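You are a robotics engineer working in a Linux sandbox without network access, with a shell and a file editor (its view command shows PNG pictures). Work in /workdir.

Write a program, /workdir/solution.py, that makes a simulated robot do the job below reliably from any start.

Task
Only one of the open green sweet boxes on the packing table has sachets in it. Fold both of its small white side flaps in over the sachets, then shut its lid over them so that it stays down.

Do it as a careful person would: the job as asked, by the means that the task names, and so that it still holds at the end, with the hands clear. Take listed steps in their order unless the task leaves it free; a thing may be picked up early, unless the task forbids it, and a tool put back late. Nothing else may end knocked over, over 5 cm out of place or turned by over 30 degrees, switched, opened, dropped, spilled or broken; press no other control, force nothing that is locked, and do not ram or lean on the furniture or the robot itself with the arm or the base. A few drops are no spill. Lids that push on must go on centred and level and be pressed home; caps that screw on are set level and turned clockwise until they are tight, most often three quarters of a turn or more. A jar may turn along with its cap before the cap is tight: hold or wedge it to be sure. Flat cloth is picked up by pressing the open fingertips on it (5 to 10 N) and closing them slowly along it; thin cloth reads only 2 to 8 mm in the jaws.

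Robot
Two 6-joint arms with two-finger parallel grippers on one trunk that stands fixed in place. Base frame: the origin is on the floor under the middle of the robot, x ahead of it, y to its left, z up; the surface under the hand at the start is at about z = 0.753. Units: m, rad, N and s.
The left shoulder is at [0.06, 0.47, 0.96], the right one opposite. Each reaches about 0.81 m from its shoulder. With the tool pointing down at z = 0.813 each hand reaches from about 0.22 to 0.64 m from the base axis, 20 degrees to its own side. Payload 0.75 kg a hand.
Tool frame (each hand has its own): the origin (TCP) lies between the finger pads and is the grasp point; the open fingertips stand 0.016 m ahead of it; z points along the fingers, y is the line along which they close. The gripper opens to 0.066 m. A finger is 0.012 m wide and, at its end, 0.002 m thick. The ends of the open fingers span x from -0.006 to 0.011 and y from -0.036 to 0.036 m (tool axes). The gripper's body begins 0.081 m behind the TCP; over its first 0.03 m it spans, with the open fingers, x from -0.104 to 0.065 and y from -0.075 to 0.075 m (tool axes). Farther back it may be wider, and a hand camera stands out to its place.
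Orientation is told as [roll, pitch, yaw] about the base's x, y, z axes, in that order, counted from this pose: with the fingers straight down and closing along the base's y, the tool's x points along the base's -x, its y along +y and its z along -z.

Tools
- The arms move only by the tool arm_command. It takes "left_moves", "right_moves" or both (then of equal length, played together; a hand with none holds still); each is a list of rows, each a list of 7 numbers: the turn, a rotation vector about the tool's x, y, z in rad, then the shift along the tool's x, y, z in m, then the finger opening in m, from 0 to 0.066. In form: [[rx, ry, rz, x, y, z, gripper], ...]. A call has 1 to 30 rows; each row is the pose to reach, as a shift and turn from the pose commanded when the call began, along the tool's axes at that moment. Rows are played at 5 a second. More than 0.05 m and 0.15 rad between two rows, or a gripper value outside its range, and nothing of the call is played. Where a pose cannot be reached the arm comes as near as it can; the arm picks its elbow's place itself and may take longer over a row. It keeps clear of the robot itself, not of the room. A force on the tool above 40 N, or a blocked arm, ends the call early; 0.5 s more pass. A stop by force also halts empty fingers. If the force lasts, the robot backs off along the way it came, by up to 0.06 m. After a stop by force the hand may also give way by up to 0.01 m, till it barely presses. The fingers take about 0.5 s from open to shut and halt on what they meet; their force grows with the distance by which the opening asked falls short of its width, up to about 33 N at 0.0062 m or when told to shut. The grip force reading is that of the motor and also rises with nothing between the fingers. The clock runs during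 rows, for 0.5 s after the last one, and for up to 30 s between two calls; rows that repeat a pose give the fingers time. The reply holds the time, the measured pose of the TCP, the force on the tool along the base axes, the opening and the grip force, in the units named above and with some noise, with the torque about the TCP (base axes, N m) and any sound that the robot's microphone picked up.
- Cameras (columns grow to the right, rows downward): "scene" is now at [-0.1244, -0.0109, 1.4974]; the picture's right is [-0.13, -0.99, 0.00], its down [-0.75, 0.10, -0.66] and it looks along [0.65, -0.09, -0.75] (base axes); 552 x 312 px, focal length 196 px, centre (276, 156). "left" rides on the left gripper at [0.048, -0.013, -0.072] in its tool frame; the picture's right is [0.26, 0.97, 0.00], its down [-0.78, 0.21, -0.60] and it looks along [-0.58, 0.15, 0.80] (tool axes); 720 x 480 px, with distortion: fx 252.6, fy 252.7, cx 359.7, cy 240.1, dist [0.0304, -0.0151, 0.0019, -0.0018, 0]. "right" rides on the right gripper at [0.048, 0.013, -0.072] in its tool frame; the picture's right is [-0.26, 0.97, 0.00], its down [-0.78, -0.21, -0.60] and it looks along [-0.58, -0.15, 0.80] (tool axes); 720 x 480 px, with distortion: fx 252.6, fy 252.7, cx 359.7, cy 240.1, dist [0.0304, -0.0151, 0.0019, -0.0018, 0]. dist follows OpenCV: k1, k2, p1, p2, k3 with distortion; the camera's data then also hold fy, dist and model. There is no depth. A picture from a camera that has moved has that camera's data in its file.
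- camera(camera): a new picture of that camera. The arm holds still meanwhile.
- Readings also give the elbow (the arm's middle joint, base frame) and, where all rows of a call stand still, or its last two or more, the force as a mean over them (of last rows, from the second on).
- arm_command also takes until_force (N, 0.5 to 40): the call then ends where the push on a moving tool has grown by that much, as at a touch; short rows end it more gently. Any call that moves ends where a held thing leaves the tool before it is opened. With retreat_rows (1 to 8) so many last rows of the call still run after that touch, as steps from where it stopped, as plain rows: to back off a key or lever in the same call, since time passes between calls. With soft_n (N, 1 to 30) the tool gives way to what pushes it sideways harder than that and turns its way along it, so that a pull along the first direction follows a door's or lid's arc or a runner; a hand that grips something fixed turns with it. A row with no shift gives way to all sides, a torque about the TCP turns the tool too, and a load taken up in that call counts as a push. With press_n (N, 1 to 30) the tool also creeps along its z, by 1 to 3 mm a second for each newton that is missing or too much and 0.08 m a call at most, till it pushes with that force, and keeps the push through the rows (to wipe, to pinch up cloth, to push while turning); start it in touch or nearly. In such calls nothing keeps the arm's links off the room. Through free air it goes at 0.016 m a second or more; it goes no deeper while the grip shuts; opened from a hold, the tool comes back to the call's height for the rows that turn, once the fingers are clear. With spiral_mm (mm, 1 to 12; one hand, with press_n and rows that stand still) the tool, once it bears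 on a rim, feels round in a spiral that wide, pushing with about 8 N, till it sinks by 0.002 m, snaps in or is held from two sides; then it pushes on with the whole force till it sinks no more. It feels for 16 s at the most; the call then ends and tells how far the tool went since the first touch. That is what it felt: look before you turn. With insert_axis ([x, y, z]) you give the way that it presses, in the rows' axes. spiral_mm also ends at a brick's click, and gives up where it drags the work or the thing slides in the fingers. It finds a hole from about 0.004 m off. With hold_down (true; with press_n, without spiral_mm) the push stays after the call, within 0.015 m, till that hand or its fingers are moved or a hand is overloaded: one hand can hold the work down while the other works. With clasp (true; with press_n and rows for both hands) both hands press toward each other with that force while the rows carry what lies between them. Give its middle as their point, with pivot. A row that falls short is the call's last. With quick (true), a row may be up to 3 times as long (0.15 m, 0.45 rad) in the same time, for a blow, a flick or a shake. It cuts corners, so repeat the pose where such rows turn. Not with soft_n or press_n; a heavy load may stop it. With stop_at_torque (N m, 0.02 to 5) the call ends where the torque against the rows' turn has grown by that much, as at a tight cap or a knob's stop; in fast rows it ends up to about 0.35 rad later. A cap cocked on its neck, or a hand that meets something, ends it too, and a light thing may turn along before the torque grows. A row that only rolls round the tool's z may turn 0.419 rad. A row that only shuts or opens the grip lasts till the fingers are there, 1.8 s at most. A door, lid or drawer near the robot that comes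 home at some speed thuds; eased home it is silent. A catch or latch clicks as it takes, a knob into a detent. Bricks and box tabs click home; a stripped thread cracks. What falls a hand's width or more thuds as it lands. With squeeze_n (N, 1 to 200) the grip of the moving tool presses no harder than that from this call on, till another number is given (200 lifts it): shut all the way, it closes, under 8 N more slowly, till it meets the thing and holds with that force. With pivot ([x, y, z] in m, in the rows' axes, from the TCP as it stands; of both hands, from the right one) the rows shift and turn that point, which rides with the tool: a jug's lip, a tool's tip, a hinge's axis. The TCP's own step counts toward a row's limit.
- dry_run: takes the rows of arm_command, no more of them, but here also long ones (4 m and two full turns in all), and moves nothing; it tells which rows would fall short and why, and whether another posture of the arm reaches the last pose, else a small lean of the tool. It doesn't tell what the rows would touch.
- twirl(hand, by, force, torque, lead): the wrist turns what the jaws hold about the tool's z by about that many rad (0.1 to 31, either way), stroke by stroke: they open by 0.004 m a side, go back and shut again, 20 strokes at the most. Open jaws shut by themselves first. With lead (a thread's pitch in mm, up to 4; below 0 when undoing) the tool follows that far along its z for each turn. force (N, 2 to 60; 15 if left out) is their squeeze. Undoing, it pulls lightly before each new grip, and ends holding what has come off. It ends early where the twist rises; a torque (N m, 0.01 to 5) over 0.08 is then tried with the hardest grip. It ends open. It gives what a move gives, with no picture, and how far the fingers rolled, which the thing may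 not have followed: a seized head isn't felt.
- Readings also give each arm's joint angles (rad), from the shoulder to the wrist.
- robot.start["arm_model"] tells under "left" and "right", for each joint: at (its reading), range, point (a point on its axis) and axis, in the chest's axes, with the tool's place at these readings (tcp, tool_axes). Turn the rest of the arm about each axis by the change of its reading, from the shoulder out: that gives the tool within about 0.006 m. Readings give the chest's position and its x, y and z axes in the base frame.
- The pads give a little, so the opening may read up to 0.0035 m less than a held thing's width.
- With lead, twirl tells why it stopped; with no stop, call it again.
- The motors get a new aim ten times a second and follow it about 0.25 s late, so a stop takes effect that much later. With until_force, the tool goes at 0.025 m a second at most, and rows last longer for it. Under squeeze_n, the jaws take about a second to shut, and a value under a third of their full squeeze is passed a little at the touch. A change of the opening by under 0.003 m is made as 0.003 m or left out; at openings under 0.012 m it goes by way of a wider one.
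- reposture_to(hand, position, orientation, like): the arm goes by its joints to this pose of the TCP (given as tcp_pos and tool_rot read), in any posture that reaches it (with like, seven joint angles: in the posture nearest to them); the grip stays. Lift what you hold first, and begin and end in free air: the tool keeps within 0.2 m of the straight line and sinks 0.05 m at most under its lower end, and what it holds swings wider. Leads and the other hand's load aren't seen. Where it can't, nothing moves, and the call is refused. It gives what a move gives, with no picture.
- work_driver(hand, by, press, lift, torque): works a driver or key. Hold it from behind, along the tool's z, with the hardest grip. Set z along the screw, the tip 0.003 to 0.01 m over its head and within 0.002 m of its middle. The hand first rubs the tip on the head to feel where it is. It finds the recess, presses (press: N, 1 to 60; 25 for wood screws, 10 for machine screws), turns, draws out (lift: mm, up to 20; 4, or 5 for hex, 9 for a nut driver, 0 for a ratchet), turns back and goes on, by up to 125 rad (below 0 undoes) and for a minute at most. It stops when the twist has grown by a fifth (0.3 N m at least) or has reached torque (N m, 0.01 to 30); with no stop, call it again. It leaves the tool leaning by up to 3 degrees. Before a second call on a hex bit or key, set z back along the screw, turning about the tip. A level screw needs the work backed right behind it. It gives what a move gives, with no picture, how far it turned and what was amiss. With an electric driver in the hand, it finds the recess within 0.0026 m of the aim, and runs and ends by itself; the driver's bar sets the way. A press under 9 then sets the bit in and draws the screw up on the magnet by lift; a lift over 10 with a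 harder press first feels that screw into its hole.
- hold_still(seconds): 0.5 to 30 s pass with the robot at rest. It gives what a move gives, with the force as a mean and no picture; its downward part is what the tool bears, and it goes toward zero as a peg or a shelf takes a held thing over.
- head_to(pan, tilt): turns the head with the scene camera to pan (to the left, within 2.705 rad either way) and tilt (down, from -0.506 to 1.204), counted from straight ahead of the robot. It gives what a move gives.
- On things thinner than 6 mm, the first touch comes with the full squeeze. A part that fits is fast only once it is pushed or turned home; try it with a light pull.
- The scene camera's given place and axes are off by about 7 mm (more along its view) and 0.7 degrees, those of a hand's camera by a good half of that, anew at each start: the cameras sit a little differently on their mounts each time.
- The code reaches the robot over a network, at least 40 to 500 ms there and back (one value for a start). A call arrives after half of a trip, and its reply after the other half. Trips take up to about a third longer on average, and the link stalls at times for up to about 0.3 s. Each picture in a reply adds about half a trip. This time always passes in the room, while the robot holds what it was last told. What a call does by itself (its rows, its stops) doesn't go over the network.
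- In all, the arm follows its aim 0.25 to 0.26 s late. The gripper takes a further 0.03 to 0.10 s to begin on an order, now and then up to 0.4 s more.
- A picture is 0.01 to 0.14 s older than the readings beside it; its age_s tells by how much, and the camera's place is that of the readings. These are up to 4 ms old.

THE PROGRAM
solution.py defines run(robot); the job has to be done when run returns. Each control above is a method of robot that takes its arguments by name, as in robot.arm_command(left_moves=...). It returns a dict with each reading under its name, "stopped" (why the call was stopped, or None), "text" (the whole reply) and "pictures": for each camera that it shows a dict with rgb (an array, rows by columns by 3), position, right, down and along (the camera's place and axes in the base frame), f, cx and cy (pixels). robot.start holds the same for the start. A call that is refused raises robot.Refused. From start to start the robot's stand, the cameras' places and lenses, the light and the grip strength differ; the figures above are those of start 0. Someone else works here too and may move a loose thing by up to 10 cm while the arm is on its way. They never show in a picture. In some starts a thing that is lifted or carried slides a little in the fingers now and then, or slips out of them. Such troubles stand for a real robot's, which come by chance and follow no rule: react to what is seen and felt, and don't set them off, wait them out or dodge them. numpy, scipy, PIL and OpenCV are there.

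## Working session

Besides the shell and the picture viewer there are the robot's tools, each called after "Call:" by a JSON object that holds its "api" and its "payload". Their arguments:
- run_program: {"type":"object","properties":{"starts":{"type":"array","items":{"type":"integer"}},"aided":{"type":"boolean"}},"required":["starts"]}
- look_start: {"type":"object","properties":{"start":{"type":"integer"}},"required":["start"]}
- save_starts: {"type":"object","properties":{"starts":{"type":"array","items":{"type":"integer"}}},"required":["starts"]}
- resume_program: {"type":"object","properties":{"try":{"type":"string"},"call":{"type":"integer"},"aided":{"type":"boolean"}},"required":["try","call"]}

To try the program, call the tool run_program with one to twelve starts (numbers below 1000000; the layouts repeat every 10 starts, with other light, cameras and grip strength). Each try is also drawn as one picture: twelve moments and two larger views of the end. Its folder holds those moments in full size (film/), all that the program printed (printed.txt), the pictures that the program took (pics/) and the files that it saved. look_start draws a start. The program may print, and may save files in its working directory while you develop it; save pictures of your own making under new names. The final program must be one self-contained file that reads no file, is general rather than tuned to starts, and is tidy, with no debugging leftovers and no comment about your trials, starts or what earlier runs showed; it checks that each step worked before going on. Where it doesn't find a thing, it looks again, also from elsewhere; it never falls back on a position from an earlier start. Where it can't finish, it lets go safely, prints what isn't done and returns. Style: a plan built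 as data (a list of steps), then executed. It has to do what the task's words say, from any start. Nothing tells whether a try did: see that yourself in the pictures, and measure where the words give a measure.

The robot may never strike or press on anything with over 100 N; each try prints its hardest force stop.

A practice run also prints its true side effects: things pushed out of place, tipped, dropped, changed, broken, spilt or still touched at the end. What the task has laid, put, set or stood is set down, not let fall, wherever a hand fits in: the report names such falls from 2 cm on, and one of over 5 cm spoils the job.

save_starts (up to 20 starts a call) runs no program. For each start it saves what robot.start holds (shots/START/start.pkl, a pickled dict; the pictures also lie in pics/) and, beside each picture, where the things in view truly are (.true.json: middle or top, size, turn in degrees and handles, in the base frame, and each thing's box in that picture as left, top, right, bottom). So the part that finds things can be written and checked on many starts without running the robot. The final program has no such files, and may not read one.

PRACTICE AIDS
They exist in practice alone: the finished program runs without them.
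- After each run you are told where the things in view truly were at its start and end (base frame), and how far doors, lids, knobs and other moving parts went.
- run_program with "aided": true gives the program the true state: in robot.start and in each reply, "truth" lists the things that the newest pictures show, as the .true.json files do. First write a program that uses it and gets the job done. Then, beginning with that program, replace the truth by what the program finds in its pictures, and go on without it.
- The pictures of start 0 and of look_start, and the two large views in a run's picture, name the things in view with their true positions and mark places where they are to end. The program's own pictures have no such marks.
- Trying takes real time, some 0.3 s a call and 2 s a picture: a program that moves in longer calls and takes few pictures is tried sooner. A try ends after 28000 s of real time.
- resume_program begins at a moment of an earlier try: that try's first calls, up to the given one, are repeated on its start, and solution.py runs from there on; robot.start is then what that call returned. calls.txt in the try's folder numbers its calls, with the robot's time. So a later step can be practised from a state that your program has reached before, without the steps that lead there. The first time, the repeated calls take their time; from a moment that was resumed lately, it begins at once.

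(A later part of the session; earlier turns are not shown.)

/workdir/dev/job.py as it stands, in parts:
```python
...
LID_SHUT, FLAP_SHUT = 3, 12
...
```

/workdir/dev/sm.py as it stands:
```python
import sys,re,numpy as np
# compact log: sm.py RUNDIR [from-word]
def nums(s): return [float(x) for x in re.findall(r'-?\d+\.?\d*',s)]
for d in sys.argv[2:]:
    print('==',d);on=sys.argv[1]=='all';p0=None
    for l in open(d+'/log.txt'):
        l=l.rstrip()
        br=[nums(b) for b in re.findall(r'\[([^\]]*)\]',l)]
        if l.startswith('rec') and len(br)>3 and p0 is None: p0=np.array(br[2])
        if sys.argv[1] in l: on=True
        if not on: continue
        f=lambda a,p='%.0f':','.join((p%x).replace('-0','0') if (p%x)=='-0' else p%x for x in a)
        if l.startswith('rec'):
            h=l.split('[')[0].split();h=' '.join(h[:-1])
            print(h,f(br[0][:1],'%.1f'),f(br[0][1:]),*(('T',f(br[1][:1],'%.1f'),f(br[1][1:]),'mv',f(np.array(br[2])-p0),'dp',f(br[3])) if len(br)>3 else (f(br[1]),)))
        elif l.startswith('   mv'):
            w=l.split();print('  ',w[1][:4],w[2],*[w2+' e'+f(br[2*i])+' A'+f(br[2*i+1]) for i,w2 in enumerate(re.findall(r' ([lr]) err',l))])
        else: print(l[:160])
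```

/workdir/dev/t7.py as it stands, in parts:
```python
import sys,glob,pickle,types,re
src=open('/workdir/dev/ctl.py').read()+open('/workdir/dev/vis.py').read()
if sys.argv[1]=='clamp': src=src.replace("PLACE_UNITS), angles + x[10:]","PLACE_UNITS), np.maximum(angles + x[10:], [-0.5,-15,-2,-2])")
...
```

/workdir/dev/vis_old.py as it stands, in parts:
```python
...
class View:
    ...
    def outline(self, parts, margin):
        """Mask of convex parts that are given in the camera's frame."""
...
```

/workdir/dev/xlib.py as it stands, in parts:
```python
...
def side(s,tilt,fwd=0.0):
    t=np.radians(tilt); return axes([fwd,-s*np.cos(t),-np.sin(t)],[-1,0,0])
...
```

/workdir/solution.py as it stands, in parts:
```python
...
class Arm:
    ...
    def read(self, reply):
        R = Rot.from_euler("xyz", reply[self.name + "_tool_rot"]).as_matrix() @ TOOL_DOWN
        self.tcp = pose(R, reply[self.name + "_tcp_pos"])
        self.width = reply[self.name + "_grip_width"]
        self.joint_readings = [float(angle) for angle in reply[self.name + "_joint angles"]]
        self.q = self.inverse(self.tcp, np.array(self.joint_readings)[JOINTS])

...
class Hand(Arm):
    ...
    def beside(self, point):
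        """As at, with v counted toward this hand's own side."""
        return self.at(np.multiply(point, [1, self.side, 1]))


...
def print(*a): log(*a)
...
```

Call:
{"api": "run_program", "payload": {"starts": [5,8], "aided": true}}

```text
start 5: the program ran to its end; ended at 142 s after 63 calls; force stops 0; side effects: none; picture: runs/025_start5/film.png
truly, at the start (base frame, m): left packed box left dust flap middle [0.384, 0.045, 0.834], turned to 60.0 degrees (shut 0.0, open 150.0); left packed box right dust flap middle [0.35, -0.082, 0.834], turned to 60.0 degrees (shut 0.0, open 150.0); left packed box lid middle [0.414, -0.031, 0.877], turned to 88.0 degrees (shut 0.0, open 115.0); left packed box tuck flap middle [0.407, -0.029, 0.937], turned to 62.1 degrees (shut 10.0, open 80.0); right packed box left dust flap middle [0.393, -0.174, 0.822], turned to -0.0 degrees (shut 0.0, open 150.0); right packed box lid middle [0.41, -0.231, 0.824], turned to -0.0 degrees (shut 0.0, open 115.0); right packed box tuck flap middle [0.361, -0.247, 0.814], turned to 10.0 degrees (shut 10.0, open 80.0); packed sweet box middle [0.409, -0.231, 0.79], turned -71.0 degrees; packed sweet box middle [0.364, -0.018, 0.79], turned -105.0 degrees; sweet sachet middle [0.367, -0.019, 0.779], turned -15.0 degrees; sweet sachet middle [0.367, -0.019, 0.774], turned -15.0 degrees; sweet sachet middle [0.367, -0.009, 0.768], turned -15.0 degrees; sweet sachet middle [0.367, 0.001, 0.762], turned -15.0 degrees; sweet sachet middle [0.524, -0.288, 0.76], turned 147.0 degrees; tape hub middle [0.463, -0.442, 0.829], turned -166.0 degrees; tape roll middle [0.463, -0.442, 0.829], turned -166.0 degrees
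truly, at the end (base frame, m): left packed box left dust flap middle [0.387, 0.039, 0.822], turned to -0.0 degrees (shut 0.0, open 150.0); left packed box right dust flap middle [0.352, -0.075, 0.822], turned to -0.0 degrees (shut 0.0, open 150.0); left packed box lid middle [0.367, -0.017, 0.824], turned to -0.0 degrees (shut 0.0, open 115.0); right packed box left dust flap middle [0.393, -0.174, 0.822], turned to -0.0 degrees (shut 0.0, open 150.0); right packed box tuck flap middle [0.361, -0.247, 0.814], turned to 10.0 degrees (shut 10.0, open 80.0); right packed box lid middle [0.41, -0.231, 0.824], turned to -0.0 degrees (shut 0.0, open 115.0); left packed box tuck flap middle [0.318, -0.002, 0.814], turned to 9.9 degrees (shut 10.0, open 80.0); packed sweet box middle [0.409, -0.231, 0.79], turned -71.0 degrees; packed sweet box middle [0.367, -0.017, 0.79], turned -107.0 degrees; tuck flap middle [0.434, 0.293, 0.758], turned to -0.3 degrees (shut 0.0, open 90.0); tuck flap middle [0.435, 0.297, 0.758], turned to -0.3 degrees (shut 0.0, open 90.0); tuck flap middle [0.385, 0.346, 0.764], turned to -0.0 degrees (shut 0.0, open 90.0); tuck flap middle [0.4, 0.344, 0.76], turned to 0.0 degrees (shut 0.0, open 90.0); tuck flap middle [0.405, 0.351, 0.763], turned to 0.0 degrees (shut 0.0, open 90.0); lid panel middle [0.438, 0.348, 0.759], turned to 0.8 degrees (shut 0.0, open 90.0); sweet sachet middle [0.529, 0.333, 0.768], turned 36.0 degrees
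truly, parts that move: left packed box left dust flap turns from 0 (shut) to 150 (open) degrees: 60 at the start, -0 to 60 on the way, -0 at the end; left packed box right dust flap turns from 0 (shut) to 150 (open) degrees: 60 at the start, -0 to 60 on the way, -0 at the end; left packed box lid turns from 0 (shut) to 115 (open) degrees: 88 at the start, -0 to 88 on the way, -0 at the end; left packed box tuck flap turns from 10 (shut) to 80 (open) degrees: 62.1 at the start, 1.6 to 62.1 on the way, 9.9 at the end; right packed box left dust flap turns from 0 (shut) to 150 (open) degrees: -0 at the start, -0 to -0 on the way, -0 at the end; right packed box lid turns from 0 (shut) to 115 (open) degrees: -0 at the start, -0 to -0 on the way, -0 at the end; right packed box tuck flap turns from 10 (shut) to 80 (open) degrees: 10 at the start, 10 to 10 on the way, 10 at the end; tuck flap turns from 0 (shut) to 90 (open) degrees: -0 at the start, -0 to -0 on the way, -0 at the end

start 8: the program ran to its end; ended at 127 s after 54 calls; force stops 0; side effects: none; picture: runs/025_start8/film.png
truly, at the start (base frame, m): left packed box left dust flap middle [0.414, 0.103, 0.823], turned to 60.0 degrees (shut 0.0, open 150.0); left packed box right dust flap middle [0.387, -0.026, 0.823], turned to 60.0 degrees (shut 0.0, open 150.0); left packed box lid middle [0.449, 0.028, 0.866], turned to 88.0 degrees (shut 0.0, open 115.0); left packed box tuck flap middle [0.441, 0.03, 0.926], turned to 62.1 degrees (shut 10.0, open 80.0); right packed box left dust flap middle [0.434, -0.115, 0.811], turned to -0.0 degrees (shut 0.0, open 150.0); right packed box tuck flap middle [0.406, -0.19, 0.803], turned to 10.0 degrees (shut 10.0, open 80.0);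 right packed box lid middle [0.455, -0.171, 0.813], turned to -0.0 degrees (shut 0.0, open 115.0); packed sweet box middle [0.398, 0.039, 0.779], turned -102.0 degrees; sweet sachet middle [0.4, 0.039, 0.769], turned -12.0 degrees; sweet sachet middle [0.4, 0.039, 0.763], turned -12.0 degrees; packed sweet box middle [0.454, -0.171, 0.779], turned -68.0 degrees; sweet sachet middle [0.4, 0.049, 0.757], turned -12.0 degrees; sweet sachet middle [0.4, 0.059, 0.751], turned -12.0 degrees; sweet sachet middle [0.619, -0.107, 0.755], turned -48.0 degrees; sweet sachet middle [0.572, -0.223, 0.749], turned 150.0 degrees; sweet sachet middle [0.63, -0.017, 0.767], turned -65.0 degrees
truly, at the end (base frame, m): left packed box left dust flap middle [0.414, 0.1, 0.811], turned to -0.0 degrees (shut 0.0, open 150.0); left packed box right dust flap middle [0.389, -0.017, 0.811], turned to -0.0 degrees (shut 0.0, open 150.0); left packed box lid middle [0.4, 0.042, 0.813], turned to -0.0 degrees (shut 0.0, open 115.0); right packed box left dust flap middle [0.434, -0.115, 0.811], turned to -0.0 degrees (shut 0.0, open 150.0); right packed box tuck flap middle [0.406, -0.19, 0.803], turned to 10.0 degrees (shut 10.0, open 80.0); right packed box lid middle [0.455, -0.171, 0.813], turned to -0.0 degrees (shut 0.0, open 115.0); left packed box tuck flap middle [0.349, 0.052, 0.803], turned to 9.9 degrees (shut 10.0, open 80.0); packed sweet box middle [0.454, -0.171, 0.779], turned -68.0 degrees; packed sweet box middle [0.399, 0.042, 0.779], turned -102.0 degrees; tuck flap middle [0.451, 0.353, 0.747], turned to -0.3 degrees (shut 0.0, open 90.0); tuck flap middle [0.452, 0.357, 0.748], turned to -0.3 degrees (shut 0.0, open 90.0); tuck flap middle [0.4, 0.403, 0.753], turned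 to -0.0 degrees (shut 0.0, open 90.0); tuck flap middle [0.415, 0.402, 0.749], turned to 0.0 degrees (shut 0.0, open 90.0); tuck flap middle [0.419, 0.41, 0.752], turned to 0.0 degrees (shut 0.0, open 90.0); lid panel middle [0.453, 0.408, 0.748], turned to 0.8 degrees (shut 0.0, open 90.0); sweet sachet middle [0.545, 0.398, 0.757], turned 39.0 degrees
truly, parts that move: left packed box left dust flap turns from 0 (shut) to 150 (open) degrees: 60 at the start, -0 to 60 on the way, -0 at the end; left packed box right dust flap turns from 0 (shut) to 150 (open) degrees: 60 at the start, -0 to 60 on the way, -0 at the end; left packed box lid turns from 0 (shut) to 115 (open) degrees: 88 at the start, -0 to 88 on the way, -0 at the end; left packed box tuck flap turns from 10 (shut) to 80 (open) degrees: 62.1 at the start, 4.3 to 62.1 on the way, 9.9 at the end; right packed box left dust flap turns from 0 (shut) to 150 (open) degrees: -0 at the start, -0 to -0 on the way, -0 at the end; right packed box tuck flap turns from 10 (shut) to 80 (open) degrees: 10 at the start, 10 to 10 on the way, 10 at the end; right packed box lid turns from 0 (shut) to 115 (open) degrees: -0 at the start, -0 to -0 on the way, -0 at the end; tuck flap turns from 0 (shut) to 90 (open) degrees: -0 at the start, -0 to -0 on the way, -0 at the end
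```

```bash
cd /workdir && python3 dev/sm.py all runs/025_start8 | head -14; cat dev/{ctl,vis,rig,job}.py > solution.py; python3 -m py_compile solution.py; awk 'length>130' solution.py
python3 - <<'E'
import ast,re,collections
s=open('/workdir/solution.py').read();t=ast.parse(s)
names=set()
for n in ast.walk(t):
    if isinstance(n,(ast.FunctionDef,ast.ClassDef)): names.add(n.name)
    if isinstance(n,ast.Name) and isinstance(n.ctx,ast.Store): names.add(n.id)
    if isinstance(n,ast.Attribute) and isinstance(n.ctx,ast.Store): names.add(n.attr)
print('used once:',[n for n in names if len(re.findall(r'\b'+n+r'\b',s))<2])
print(re.findall(r'truth|open\(|pickle|imwrite',s))
E
sed -n '/The steps/,$p' solution.py
```

```text
== runs/025_start8
survey (array([-10.3,   6.2,   5.9,   1.2]), array([88., 52., 60., 60.]))
INJECT survey wrong
   loca t10 l e1,1,1 A-19,151,156 r e-1,-1,-6 A-21,-151,150
rec 1 l d22 e0.81 87.9 50,62,50 T 88.0 52,60,60 mv 0,0,0,0 dp -5,13,-4,0
rec 2 r d22 e0.71 88.3 50,58,59 T 88.0 52,60,60 mv 0,0,0,0 dp 2,-3,-3,-1
done: find the open box with the sachets
   fold t18 l e1,-1,-1 A-3,92,61 r e0,0,-2 A-4,-92,60
rec 3 l d4 e0.88 88.2 50,60,59 T 88.0 52,60,60 mv 0,0,0,0 dp -2,2,-3,0
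rec 4 r d4 e0.84 87.9 51,58,59 T 88.0 52,60,60 mv 0,0,0,0 dp -2,1,-3,0
   fold t23 l e2,-1,-1 A7,75,55 r e1,1,1 A6,-75,57
     arm_command ['heard: thud, thud'] None
   fold t28 l e0,1,3 A6,54,1 r e0,0,4 A5,-53,2
   fold t29 l e-1,1,-3 A-1,76,52 r e1,0,-2 A2,-76,53
                    pieces.append((number, panel, outline[side - 1] + run * (0.04 + 0.92 * (i + 0.5) / count), run * 0.92 / count))
used once: []
[]
# ---------------------------------------------------------------- The steps

# Fingertip places in the carton's frame, in mm, with v counted toward each hand's own side.
HIGH_LOOK, LOOK, FLAP_LOOK = (-25, 150, 155), (-45, 115, 85), (-10, 92, 62)
# The tool's tilt below the level and its lean toward the hinge, in degrees, in order of preference.
LEANS = ((55, 4), (55, -8), (48, 4), (48, 14), (61, -12), (40, 14), (40, 26))
# Angles of lid and tab, in degrees, through which the pinched tab is folded and brought over the opening.
TAB_FOLD = ((30, 38), (16, -5))
# How far the fingertips reach over the tab's end and keep from its crease, in mm, for each attempt.
PINCHES = ((5.5, 5.5), (7, 6.5), (7.5, 5.5))
# Lid angles at which the tab is pinched, has entered the box, and below which the pinching hand is never sent.
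LID_PINCH, LID_ENTERED, LID_LOWEST = 32, 8.3, 5
LID_SHUT, FLAP_SHUT = 3, 12
STRADDLE, RELEASE = 0.016, 0.012


def flap_point(angle, radius):
    """The point at that distance from the hinge of a side flap that is open by angle degrees."""
    return 0, HALF_WIDTH - radius * np.cos(np.radians(angle)), radius * np.sin(np.radians(angle))


def choose_lean(hand):
    """The first lean at which the hand reaches all its work with the wrist well bent."""
    points = [HIGH_LOOK, LOOK, flap_point(0, 20)]
    if hand.name == "right":
        points += [lid_point(110, 112, 110), lid_point(105, 90, 5), lid_point(0, 90, 5), HINGE]

    def merit(R):
        hand.lean = R
        postures = hand.postures([hand.beside(point) for point in points])
        return -1 if postures is None else min(0.28, postures[:, WRIST].min(), postures[:, ELBOW].min() - 0.25)

    options = [axes([np.tan(ahead), -hand.side * np.cos(tilt), -np.sin(tilt)], [-1, 0, 0]) for tilt, ahead in np.radians(LEANS)]
    hand.lean = max(options, key=merit)


def both(rig, *points):
    return {hand: [hand.beside(point) for point in points] for hand in rig.hands}


def look_around(rig, afresh):
    """Pictures of the table: from the head as it stands, then, with the hands set aside, from other places."""
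    if not afresh:
        yield rig.view("scene")
    rig.move({hand: [pose(TOOL_DOWN, (0.3, 0.3 * hand.side, TABLE_HEIGHT + 0.3))] for hand in rig.hands}, grip=OPEN)
    for pan in (0.0, 0.4, -0.4):
        rig.call("head_to", pan=pan, tilt=0.9)
        yield rig.view("scene")
    for hand in rig.hands:
        yield rig.view(hand.name)


def survey(rig, view):
    """Place and angles of the box with the sachets, or None. Once its lid hides them, it is known by its place."""
    known = rig.last_seen is not None
    found = []
    for lid in [rig.angles[LID_HINGE]] + known * [OPEN_CARTON[LID_HINGE], LID_PINCH, 0]:
        angles = np.r_[lid, rig.angles[1:]]
        for score, place in search_table(view, angles):
            filled = lid < 60 or sachet_score(view, inv(view.pose) @ upright(place), angles) > 0.1
            same = not known or np.linalg.norm(place[:2] - rig.last_seen[:2]) < 0.15
            if score > 0.35 and filled and same:
                found.append((score, place, angles))
        if found and lid > 60 and found[0][0] > 0.65:
            break
    return max(found, key=lambda item: item[0])[1:] if found else None


def locate(rig, attempt):
    """Finds the box on the table, unless its place is sure, and confirms it from both hands."""
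    if rig.located:
        return
    found = next(filter(None, (survey(rig, view) for view in look_around(rig, attempt > 1))), None)
    if found is None:
        raise Trouble("the box with sachets isn't in view")
    rig.place, rig.angles = found
    for hand in rig.hands:
        hand.place = rig.place
        choose_lean(hand)
    rig.move(both(rig, HIGH_LOOK), grip=OPEN)
    sachets = max(rig.sight(hand, range(4), (FAR, 2 * FAR)).sachets for hand in rig.hands)
    if rig.angles[LID_HINGE] > 60 and sachets < 0.2:
        rig.last_seen = None
        raise Trouble("that box is empty")
    for hand in rig.hands:
        choose_lean(hand)
    rig.located = True


def fold_flaps(rig, attempt):
    """Strokes both flaps in from outside at once, so that the light box isn't pushed to one side."""
    if rig.angles[LID_HINGE] < 75:
        raise Trouble("the lid hangs over the flaps")
    rig.move(both(rig, FLAP_LOOK), grip=OPEN)
    for hand in rig.hands:
        rig.sight(hand)
    strokes = {}
    for hand, angle in zip(rig.hands, rig.angles[LEFT_HINGE:]):
        spiral = [*np.linspace((max(angle, 60) + 35, 36), (65, 15.5), 4), (16, 18), (-6 - 5 * attempt, 19.5)]
        strokes[hand] = [hand.beside(flap_point(*stage)) for stage in spiral]
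    rig.move({hand: [pose(p=(0, 0, 0.02)) @ stroke[0]] for hand, stroke in strokes.items()}, grip=0)
    rig.move(strokes, 0.03, touching=True)
    rig.move(both(rig, (-5, 75, 55)))
    rig.move(both(rig, LOOK), grip=OPEN)
    rig.angles[LEFT_HINGE:] = 0
    for hand in rig.hands:
        rig.sight(hand, (LEFT_HINGE, RIGHT_HINGE))


def push_lid(rig, angle):
    """The right fingertips go round behind the lid, swing it down to that angle and lift off."""
    hand, lid = rig.right, rig.angles[LID_HINGE]
    rig.move({hand: [hand.beside(lid_point(lid + 22, 115, 115))]}, grip=0)
    rig.move({hand: [hand.beside(lid_point(lid + 22, 112, 40)), hand.beside(lid_point(lid + 15, 90, 5))]})
    arc = np.linspace(lid + 10, angle, int(abs(lid + 10 - angle) / 8) + 2)
    rig.move({hand: [hand.beside(lid_point(a, 90, 5)) for a in arc]}, 0.05 if angle > 10 else 0.01, touching=True)
    rig.angles[LID_HINGE] = max(angle, 0)
    rig.move({hand: [hand.beside(lid_point(angle + 15, 92, 10)), hand.beside(lid_point(angle + 28, 112, 100))]})
    rig.move({hand: [hand.beside(LOOK)]}, grip=OPEN)


def lower_lid(rig, attempt):
    push_lid(rig, LID_PINCH + 3)
    rig.sight(rig.right, (LID_HINGE,))


def on_tab(hand, lid, tab, depth, drop):
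    """The reading at which the fingertips reach depth mm over the tab's end, drop mm from its crease."""
    along, inward = panel_frames([lid, tab, 0, 0])[TUCK, 1] / MM, np.array([0, -hand.side, 0])
    point = lid_point(lid, LID, hand.side * (TAB_OUTLINE[1, 0] - depth)) + drop * along
    return hand.at(point, axes(inward + np.tan(np.radians(11)) * along, along), TIP_CORNER)


def pinch_tab(rig, depth, drop):
    """Slides the left fingers over the tab's end, looking twice on the way, and shuts them."""
    hand, lid, tab = rig.left, rig.angles[LID_HINGE], OPEN_CARTON[TAB_HINGE]
    rig.move({hand: [on_tab(hand, lid + 15, tab - 7, -70, drop), on_tab(hand, lid, tab, -40, drop)]}, grip=OPEN)
    lid = rig.sight(hand).angles[LID_HINGE]
    rig.move({hand: [on_tab(hand, lid, tab, -16, drop)], rig.right: [rig.right.beside(LOOK)]}, 0.06)
    lid = rig.sight(hand).angles[LID_HINGE]
    rig.move({hand: [on_tab(hand, lid, tab, -8, drop)]}, 0.02, grip=STRADDLE)
    pinch = on_tab(hand, lid, tab, depth, drop)
    for _ in range(3):
        rig.move({hand: [pinch]}, 0.02)
        if (np.abs((inv(pinch) @ hand.tcp)[:3, 3]) < [0.001, 0.003, 0.001]).all():
            break
    rig.set_grip(hand, 0)


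def guide_tab(rig, pinch, way):
    """Folds the pinched tab square and lowers it into the box, while the right camera watches; way gathers the poses."""
    level = rig.right.at(HINGE)[2, 3]

    def follow(lid, tab, expected, unsure):
        way.append(on_tab(rig.left, lid, tab, *pinch))
        rig.move({rig.left: way[-1:]}, 0.015, touching=expected <= LID_ENTERED)
        rig.angles[:2] = expected, tab
        rig.sight(rig.right, unsure)
        if rig.right.at(HINGE)[2, 3] > level + 0.014:
            raise Trouble("the box tips with the tab")
        if (rig.angles[:2] > [expected + 7, tab + 35]).any():
            raise Trouble("the tab doesn't follow the fingers")

    for lid, tab in TAB_FOLD:
        follow(lid, tab, lid, (LID_HINGE, TAB_HINGE))
    for _ in range(2):
        if rig.angles[LID_HINGE] > LID_ENTERED + 0.5:
            lid = max(LID_LOWEST, lid + LID_ENTERED - rig.angles[LID_HINGE])
            follow(lid, tab, LID_ENTERED, ())


def leave_tab(rig):
    """Draws the left fingers off the tab, while the right fingertips hold the light box down at its hinge."""
    left, right = rig.hands
    rig.set_grip(left, RELEASE)
    rig.move({right: [right.beside(lid_point(0, 0, 20, 35))]}, grip=0)
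    rig.move({right: [right.beside(lid_point(0, 2, 0, height)) for height in (8, -5.5)]}, 0.03, touching=True)
    rig.move({left: [left.tcp @ pose(p=(-0.003, 0, -0.04))]}, 0.03)
    rig.move({right: [pose(p=(0, 0, 0.035)) @ right.tcp, right.beside(lid_point(0, 30, 50, 65))]}, 0.05, touching=True)
    rig.move(both(rig, LOOK), grip=OPEN)


def tuck_tab(rig, attempt):
    """Sets the springy tab in behind the front wall; if that goes wrong, the hand retraces its way before it lets go."""
    hand, lid, (depth, drop) = rig.left, rig.angles[LID_HINGE], PINCHES[attempt]
    stages = [(lid + 15, 45, -70), (lid, 52, -40), (lid, 52, depth), (LID_LOWEST - 1, -6, depth), (LID_LOWEST - 1, -6, -45)]
    postures = hand.postures([on_tab(hand, *stage, drop) for stage in stages])
    if not 12 < lid < 50 or postures is None or postures[:, ELBOW].min() < 0.5:
        return
    pinch_tab(rig, depth, drop)
    way = [hand.tcp]
    try:
        guide_tab(rig, (depth, drop), way)
    except Trouble:
        rig.move({hand: way[-2::-1]}, 0.015, touching=True)
        rig.angles[:2] = lid, OPEN_CARTON[TAB_HINGE]
        raise
    leave_tab(rig)
    rig.sight(rig.right, (LID_HINGE, TAB_HINGE))


def press_lid(rig, attempt):
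    """Presses the lid home, gives it time to spring back, and measures it from both sides."""
    push_lid(rig, -0.5 - attempt)
    rig.move(both(rig, LOOK), grip=OPEN)
    rig.call("hold_still", seconds=2)
    rig.angles = np.mean([rig.sight(hand, (LID_HINGE, TAB_HINGE)).angles for hand in rig.hands], 0)


def withdraw(rig):
    """Lets go, backs each hand out along its fingers and raises it clear of the box."""
    for hand in rig.hands:
        if hand.grip < OPEN:
            with suppress(Trouble):
                rig.set_grip(hand, max(hand.grip, RELEASE))
            with suppress(Trouble):
                rig.move({hand: [pose(p=(0, 0, 0.004)) @ hand.tcp @ pose(p=(0, 0, -0.05))]}, 0.04, touching=True)
            hand.q_aim = None
        if hand.lean is not None:
            with suppress(Trouble):
                rig.move({hand: [hand.beside(HIGH_LOOK)]})


# ---------------------------------------------------------------- The plan

Step = namedtuple("Step", "name action done tries needed")
PLAN = [
    Step("find the open box with the sachets", locate, lambda rig: rig.located, 4, True),
    Step("fold both side flaps in", fold_flaps, lambda rig: rig.angles[LEFT_HINGE:].max() < FLAP_SHUT, 4, True),
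    Step("lower the lid part way", lower_lid, lambda rig: rig.angles[LID_HINGE] < 50, 3, False),
    Step("tuck the lid's tab in", tuck_tab, lambda rig: (rig.angles[:2] < [10.5, 20]).all(), 3, False),
    Step("press the lid shut", press_lid, lambda rig: rig.angles[LID_HINGE] < LID_SHUT, 4, True),
]


def perform(rig, step):
    """Tries a step till the cameras show it done; after trouble, the box is first looked for anew."""
    for attempt in range(step.tries):
        try:
            locate(rig, attempt)
            if attempt == 0 or not step.done(rig):
                step.action(rig, attempt)
            if step.done(rig):
                return True
        except Trouble as trouble:
            print(f"{step.name}: {trouble}")
            rig.located = False
            withdraw(rig)
    return False


def run(robot):
    rig = Rig(robot)
    for number, step in enumerate(PLAN):
        if perform(rig, step):
            print(f"done: {step.name}")
        elif step.needed:
            print("not done: " + "; ".join(rest.name for rest in PLAN[number:]))
            break
        else:
            print(f"not done: {step.name}")
    withdraw(rig)
```

```bash
cd /workdir && python3 - <<'E'
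s=open('dev/vis.py').read()
a='''                    pieces.append((number, panel, outline[side - 1] + run * (0.04 + 0.92 * (i + 0.5) / count), run * 0.92 / count))
'''
b='''                    span = 0.92 * run / count
                    pieces.append((number, panel, outline[side - 1] + 0.04 * run + (i + 0.5) * span, span))
'''
assert a in s
open('dev/vis.py','w').write(s.replace(a,b))
s=open('dev/job.py').read()
for a,b in [("LID_SHUT, FLAP_SHUT = 3, 12\nSTRADDLE","# Angles under which lid and flaps count as shut.\nLID_SHUT, FLAP_SHUT = 3, 12\n# Openings with which the fingers slide onto the tab and off it, in m.\nSTRADDLE"),
 ("def lower_lid(rig, attempt):\n",'def lower_lid(rig, attempt):\n    """Brings the lid to where its tab lies level and can be pinched from the side."""\n'),
 ("def both(rig, *points):\n    return {hand: [hand.beside(point) for point in points] for hand in rig.hands}","def both(rig, point):\n    return {hand: [hand.beside(point)] for hand in rig.hands}")]:
    assert a in s; s=s.replace(a,b)
open('dev/job.py','w').write(s)
E
cat dev/{ctl,vis,rig,job}.py > solution.py; python3 -m py_compile solution.py; head -20 solution.py
```

```text
"""Folds in both side flaps of the sweet box that holds sachets, then shuts its lid.

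The box is found by fitting a model of the carton to the pictures. Each hand measures it anew with
its own camera before it works, which also takes out the error of that hand's readings.
"""
from collections import namedtuple
from contextlib import suppress

import cv2
import numpy as np
from scipy.optimize import least_squares
from scipy.spatial.transform import Rotation as Rot


# ---------------------------------------------------------------- Poses and arms

HANDS = ("left", "right")
TOOL_DOWN = np.diag([-1.0, 1.0, -1.0])
JOINTS = [0, 1, 3, 4, 5, 6]
ELBOW, WRIST = 2, 4
```

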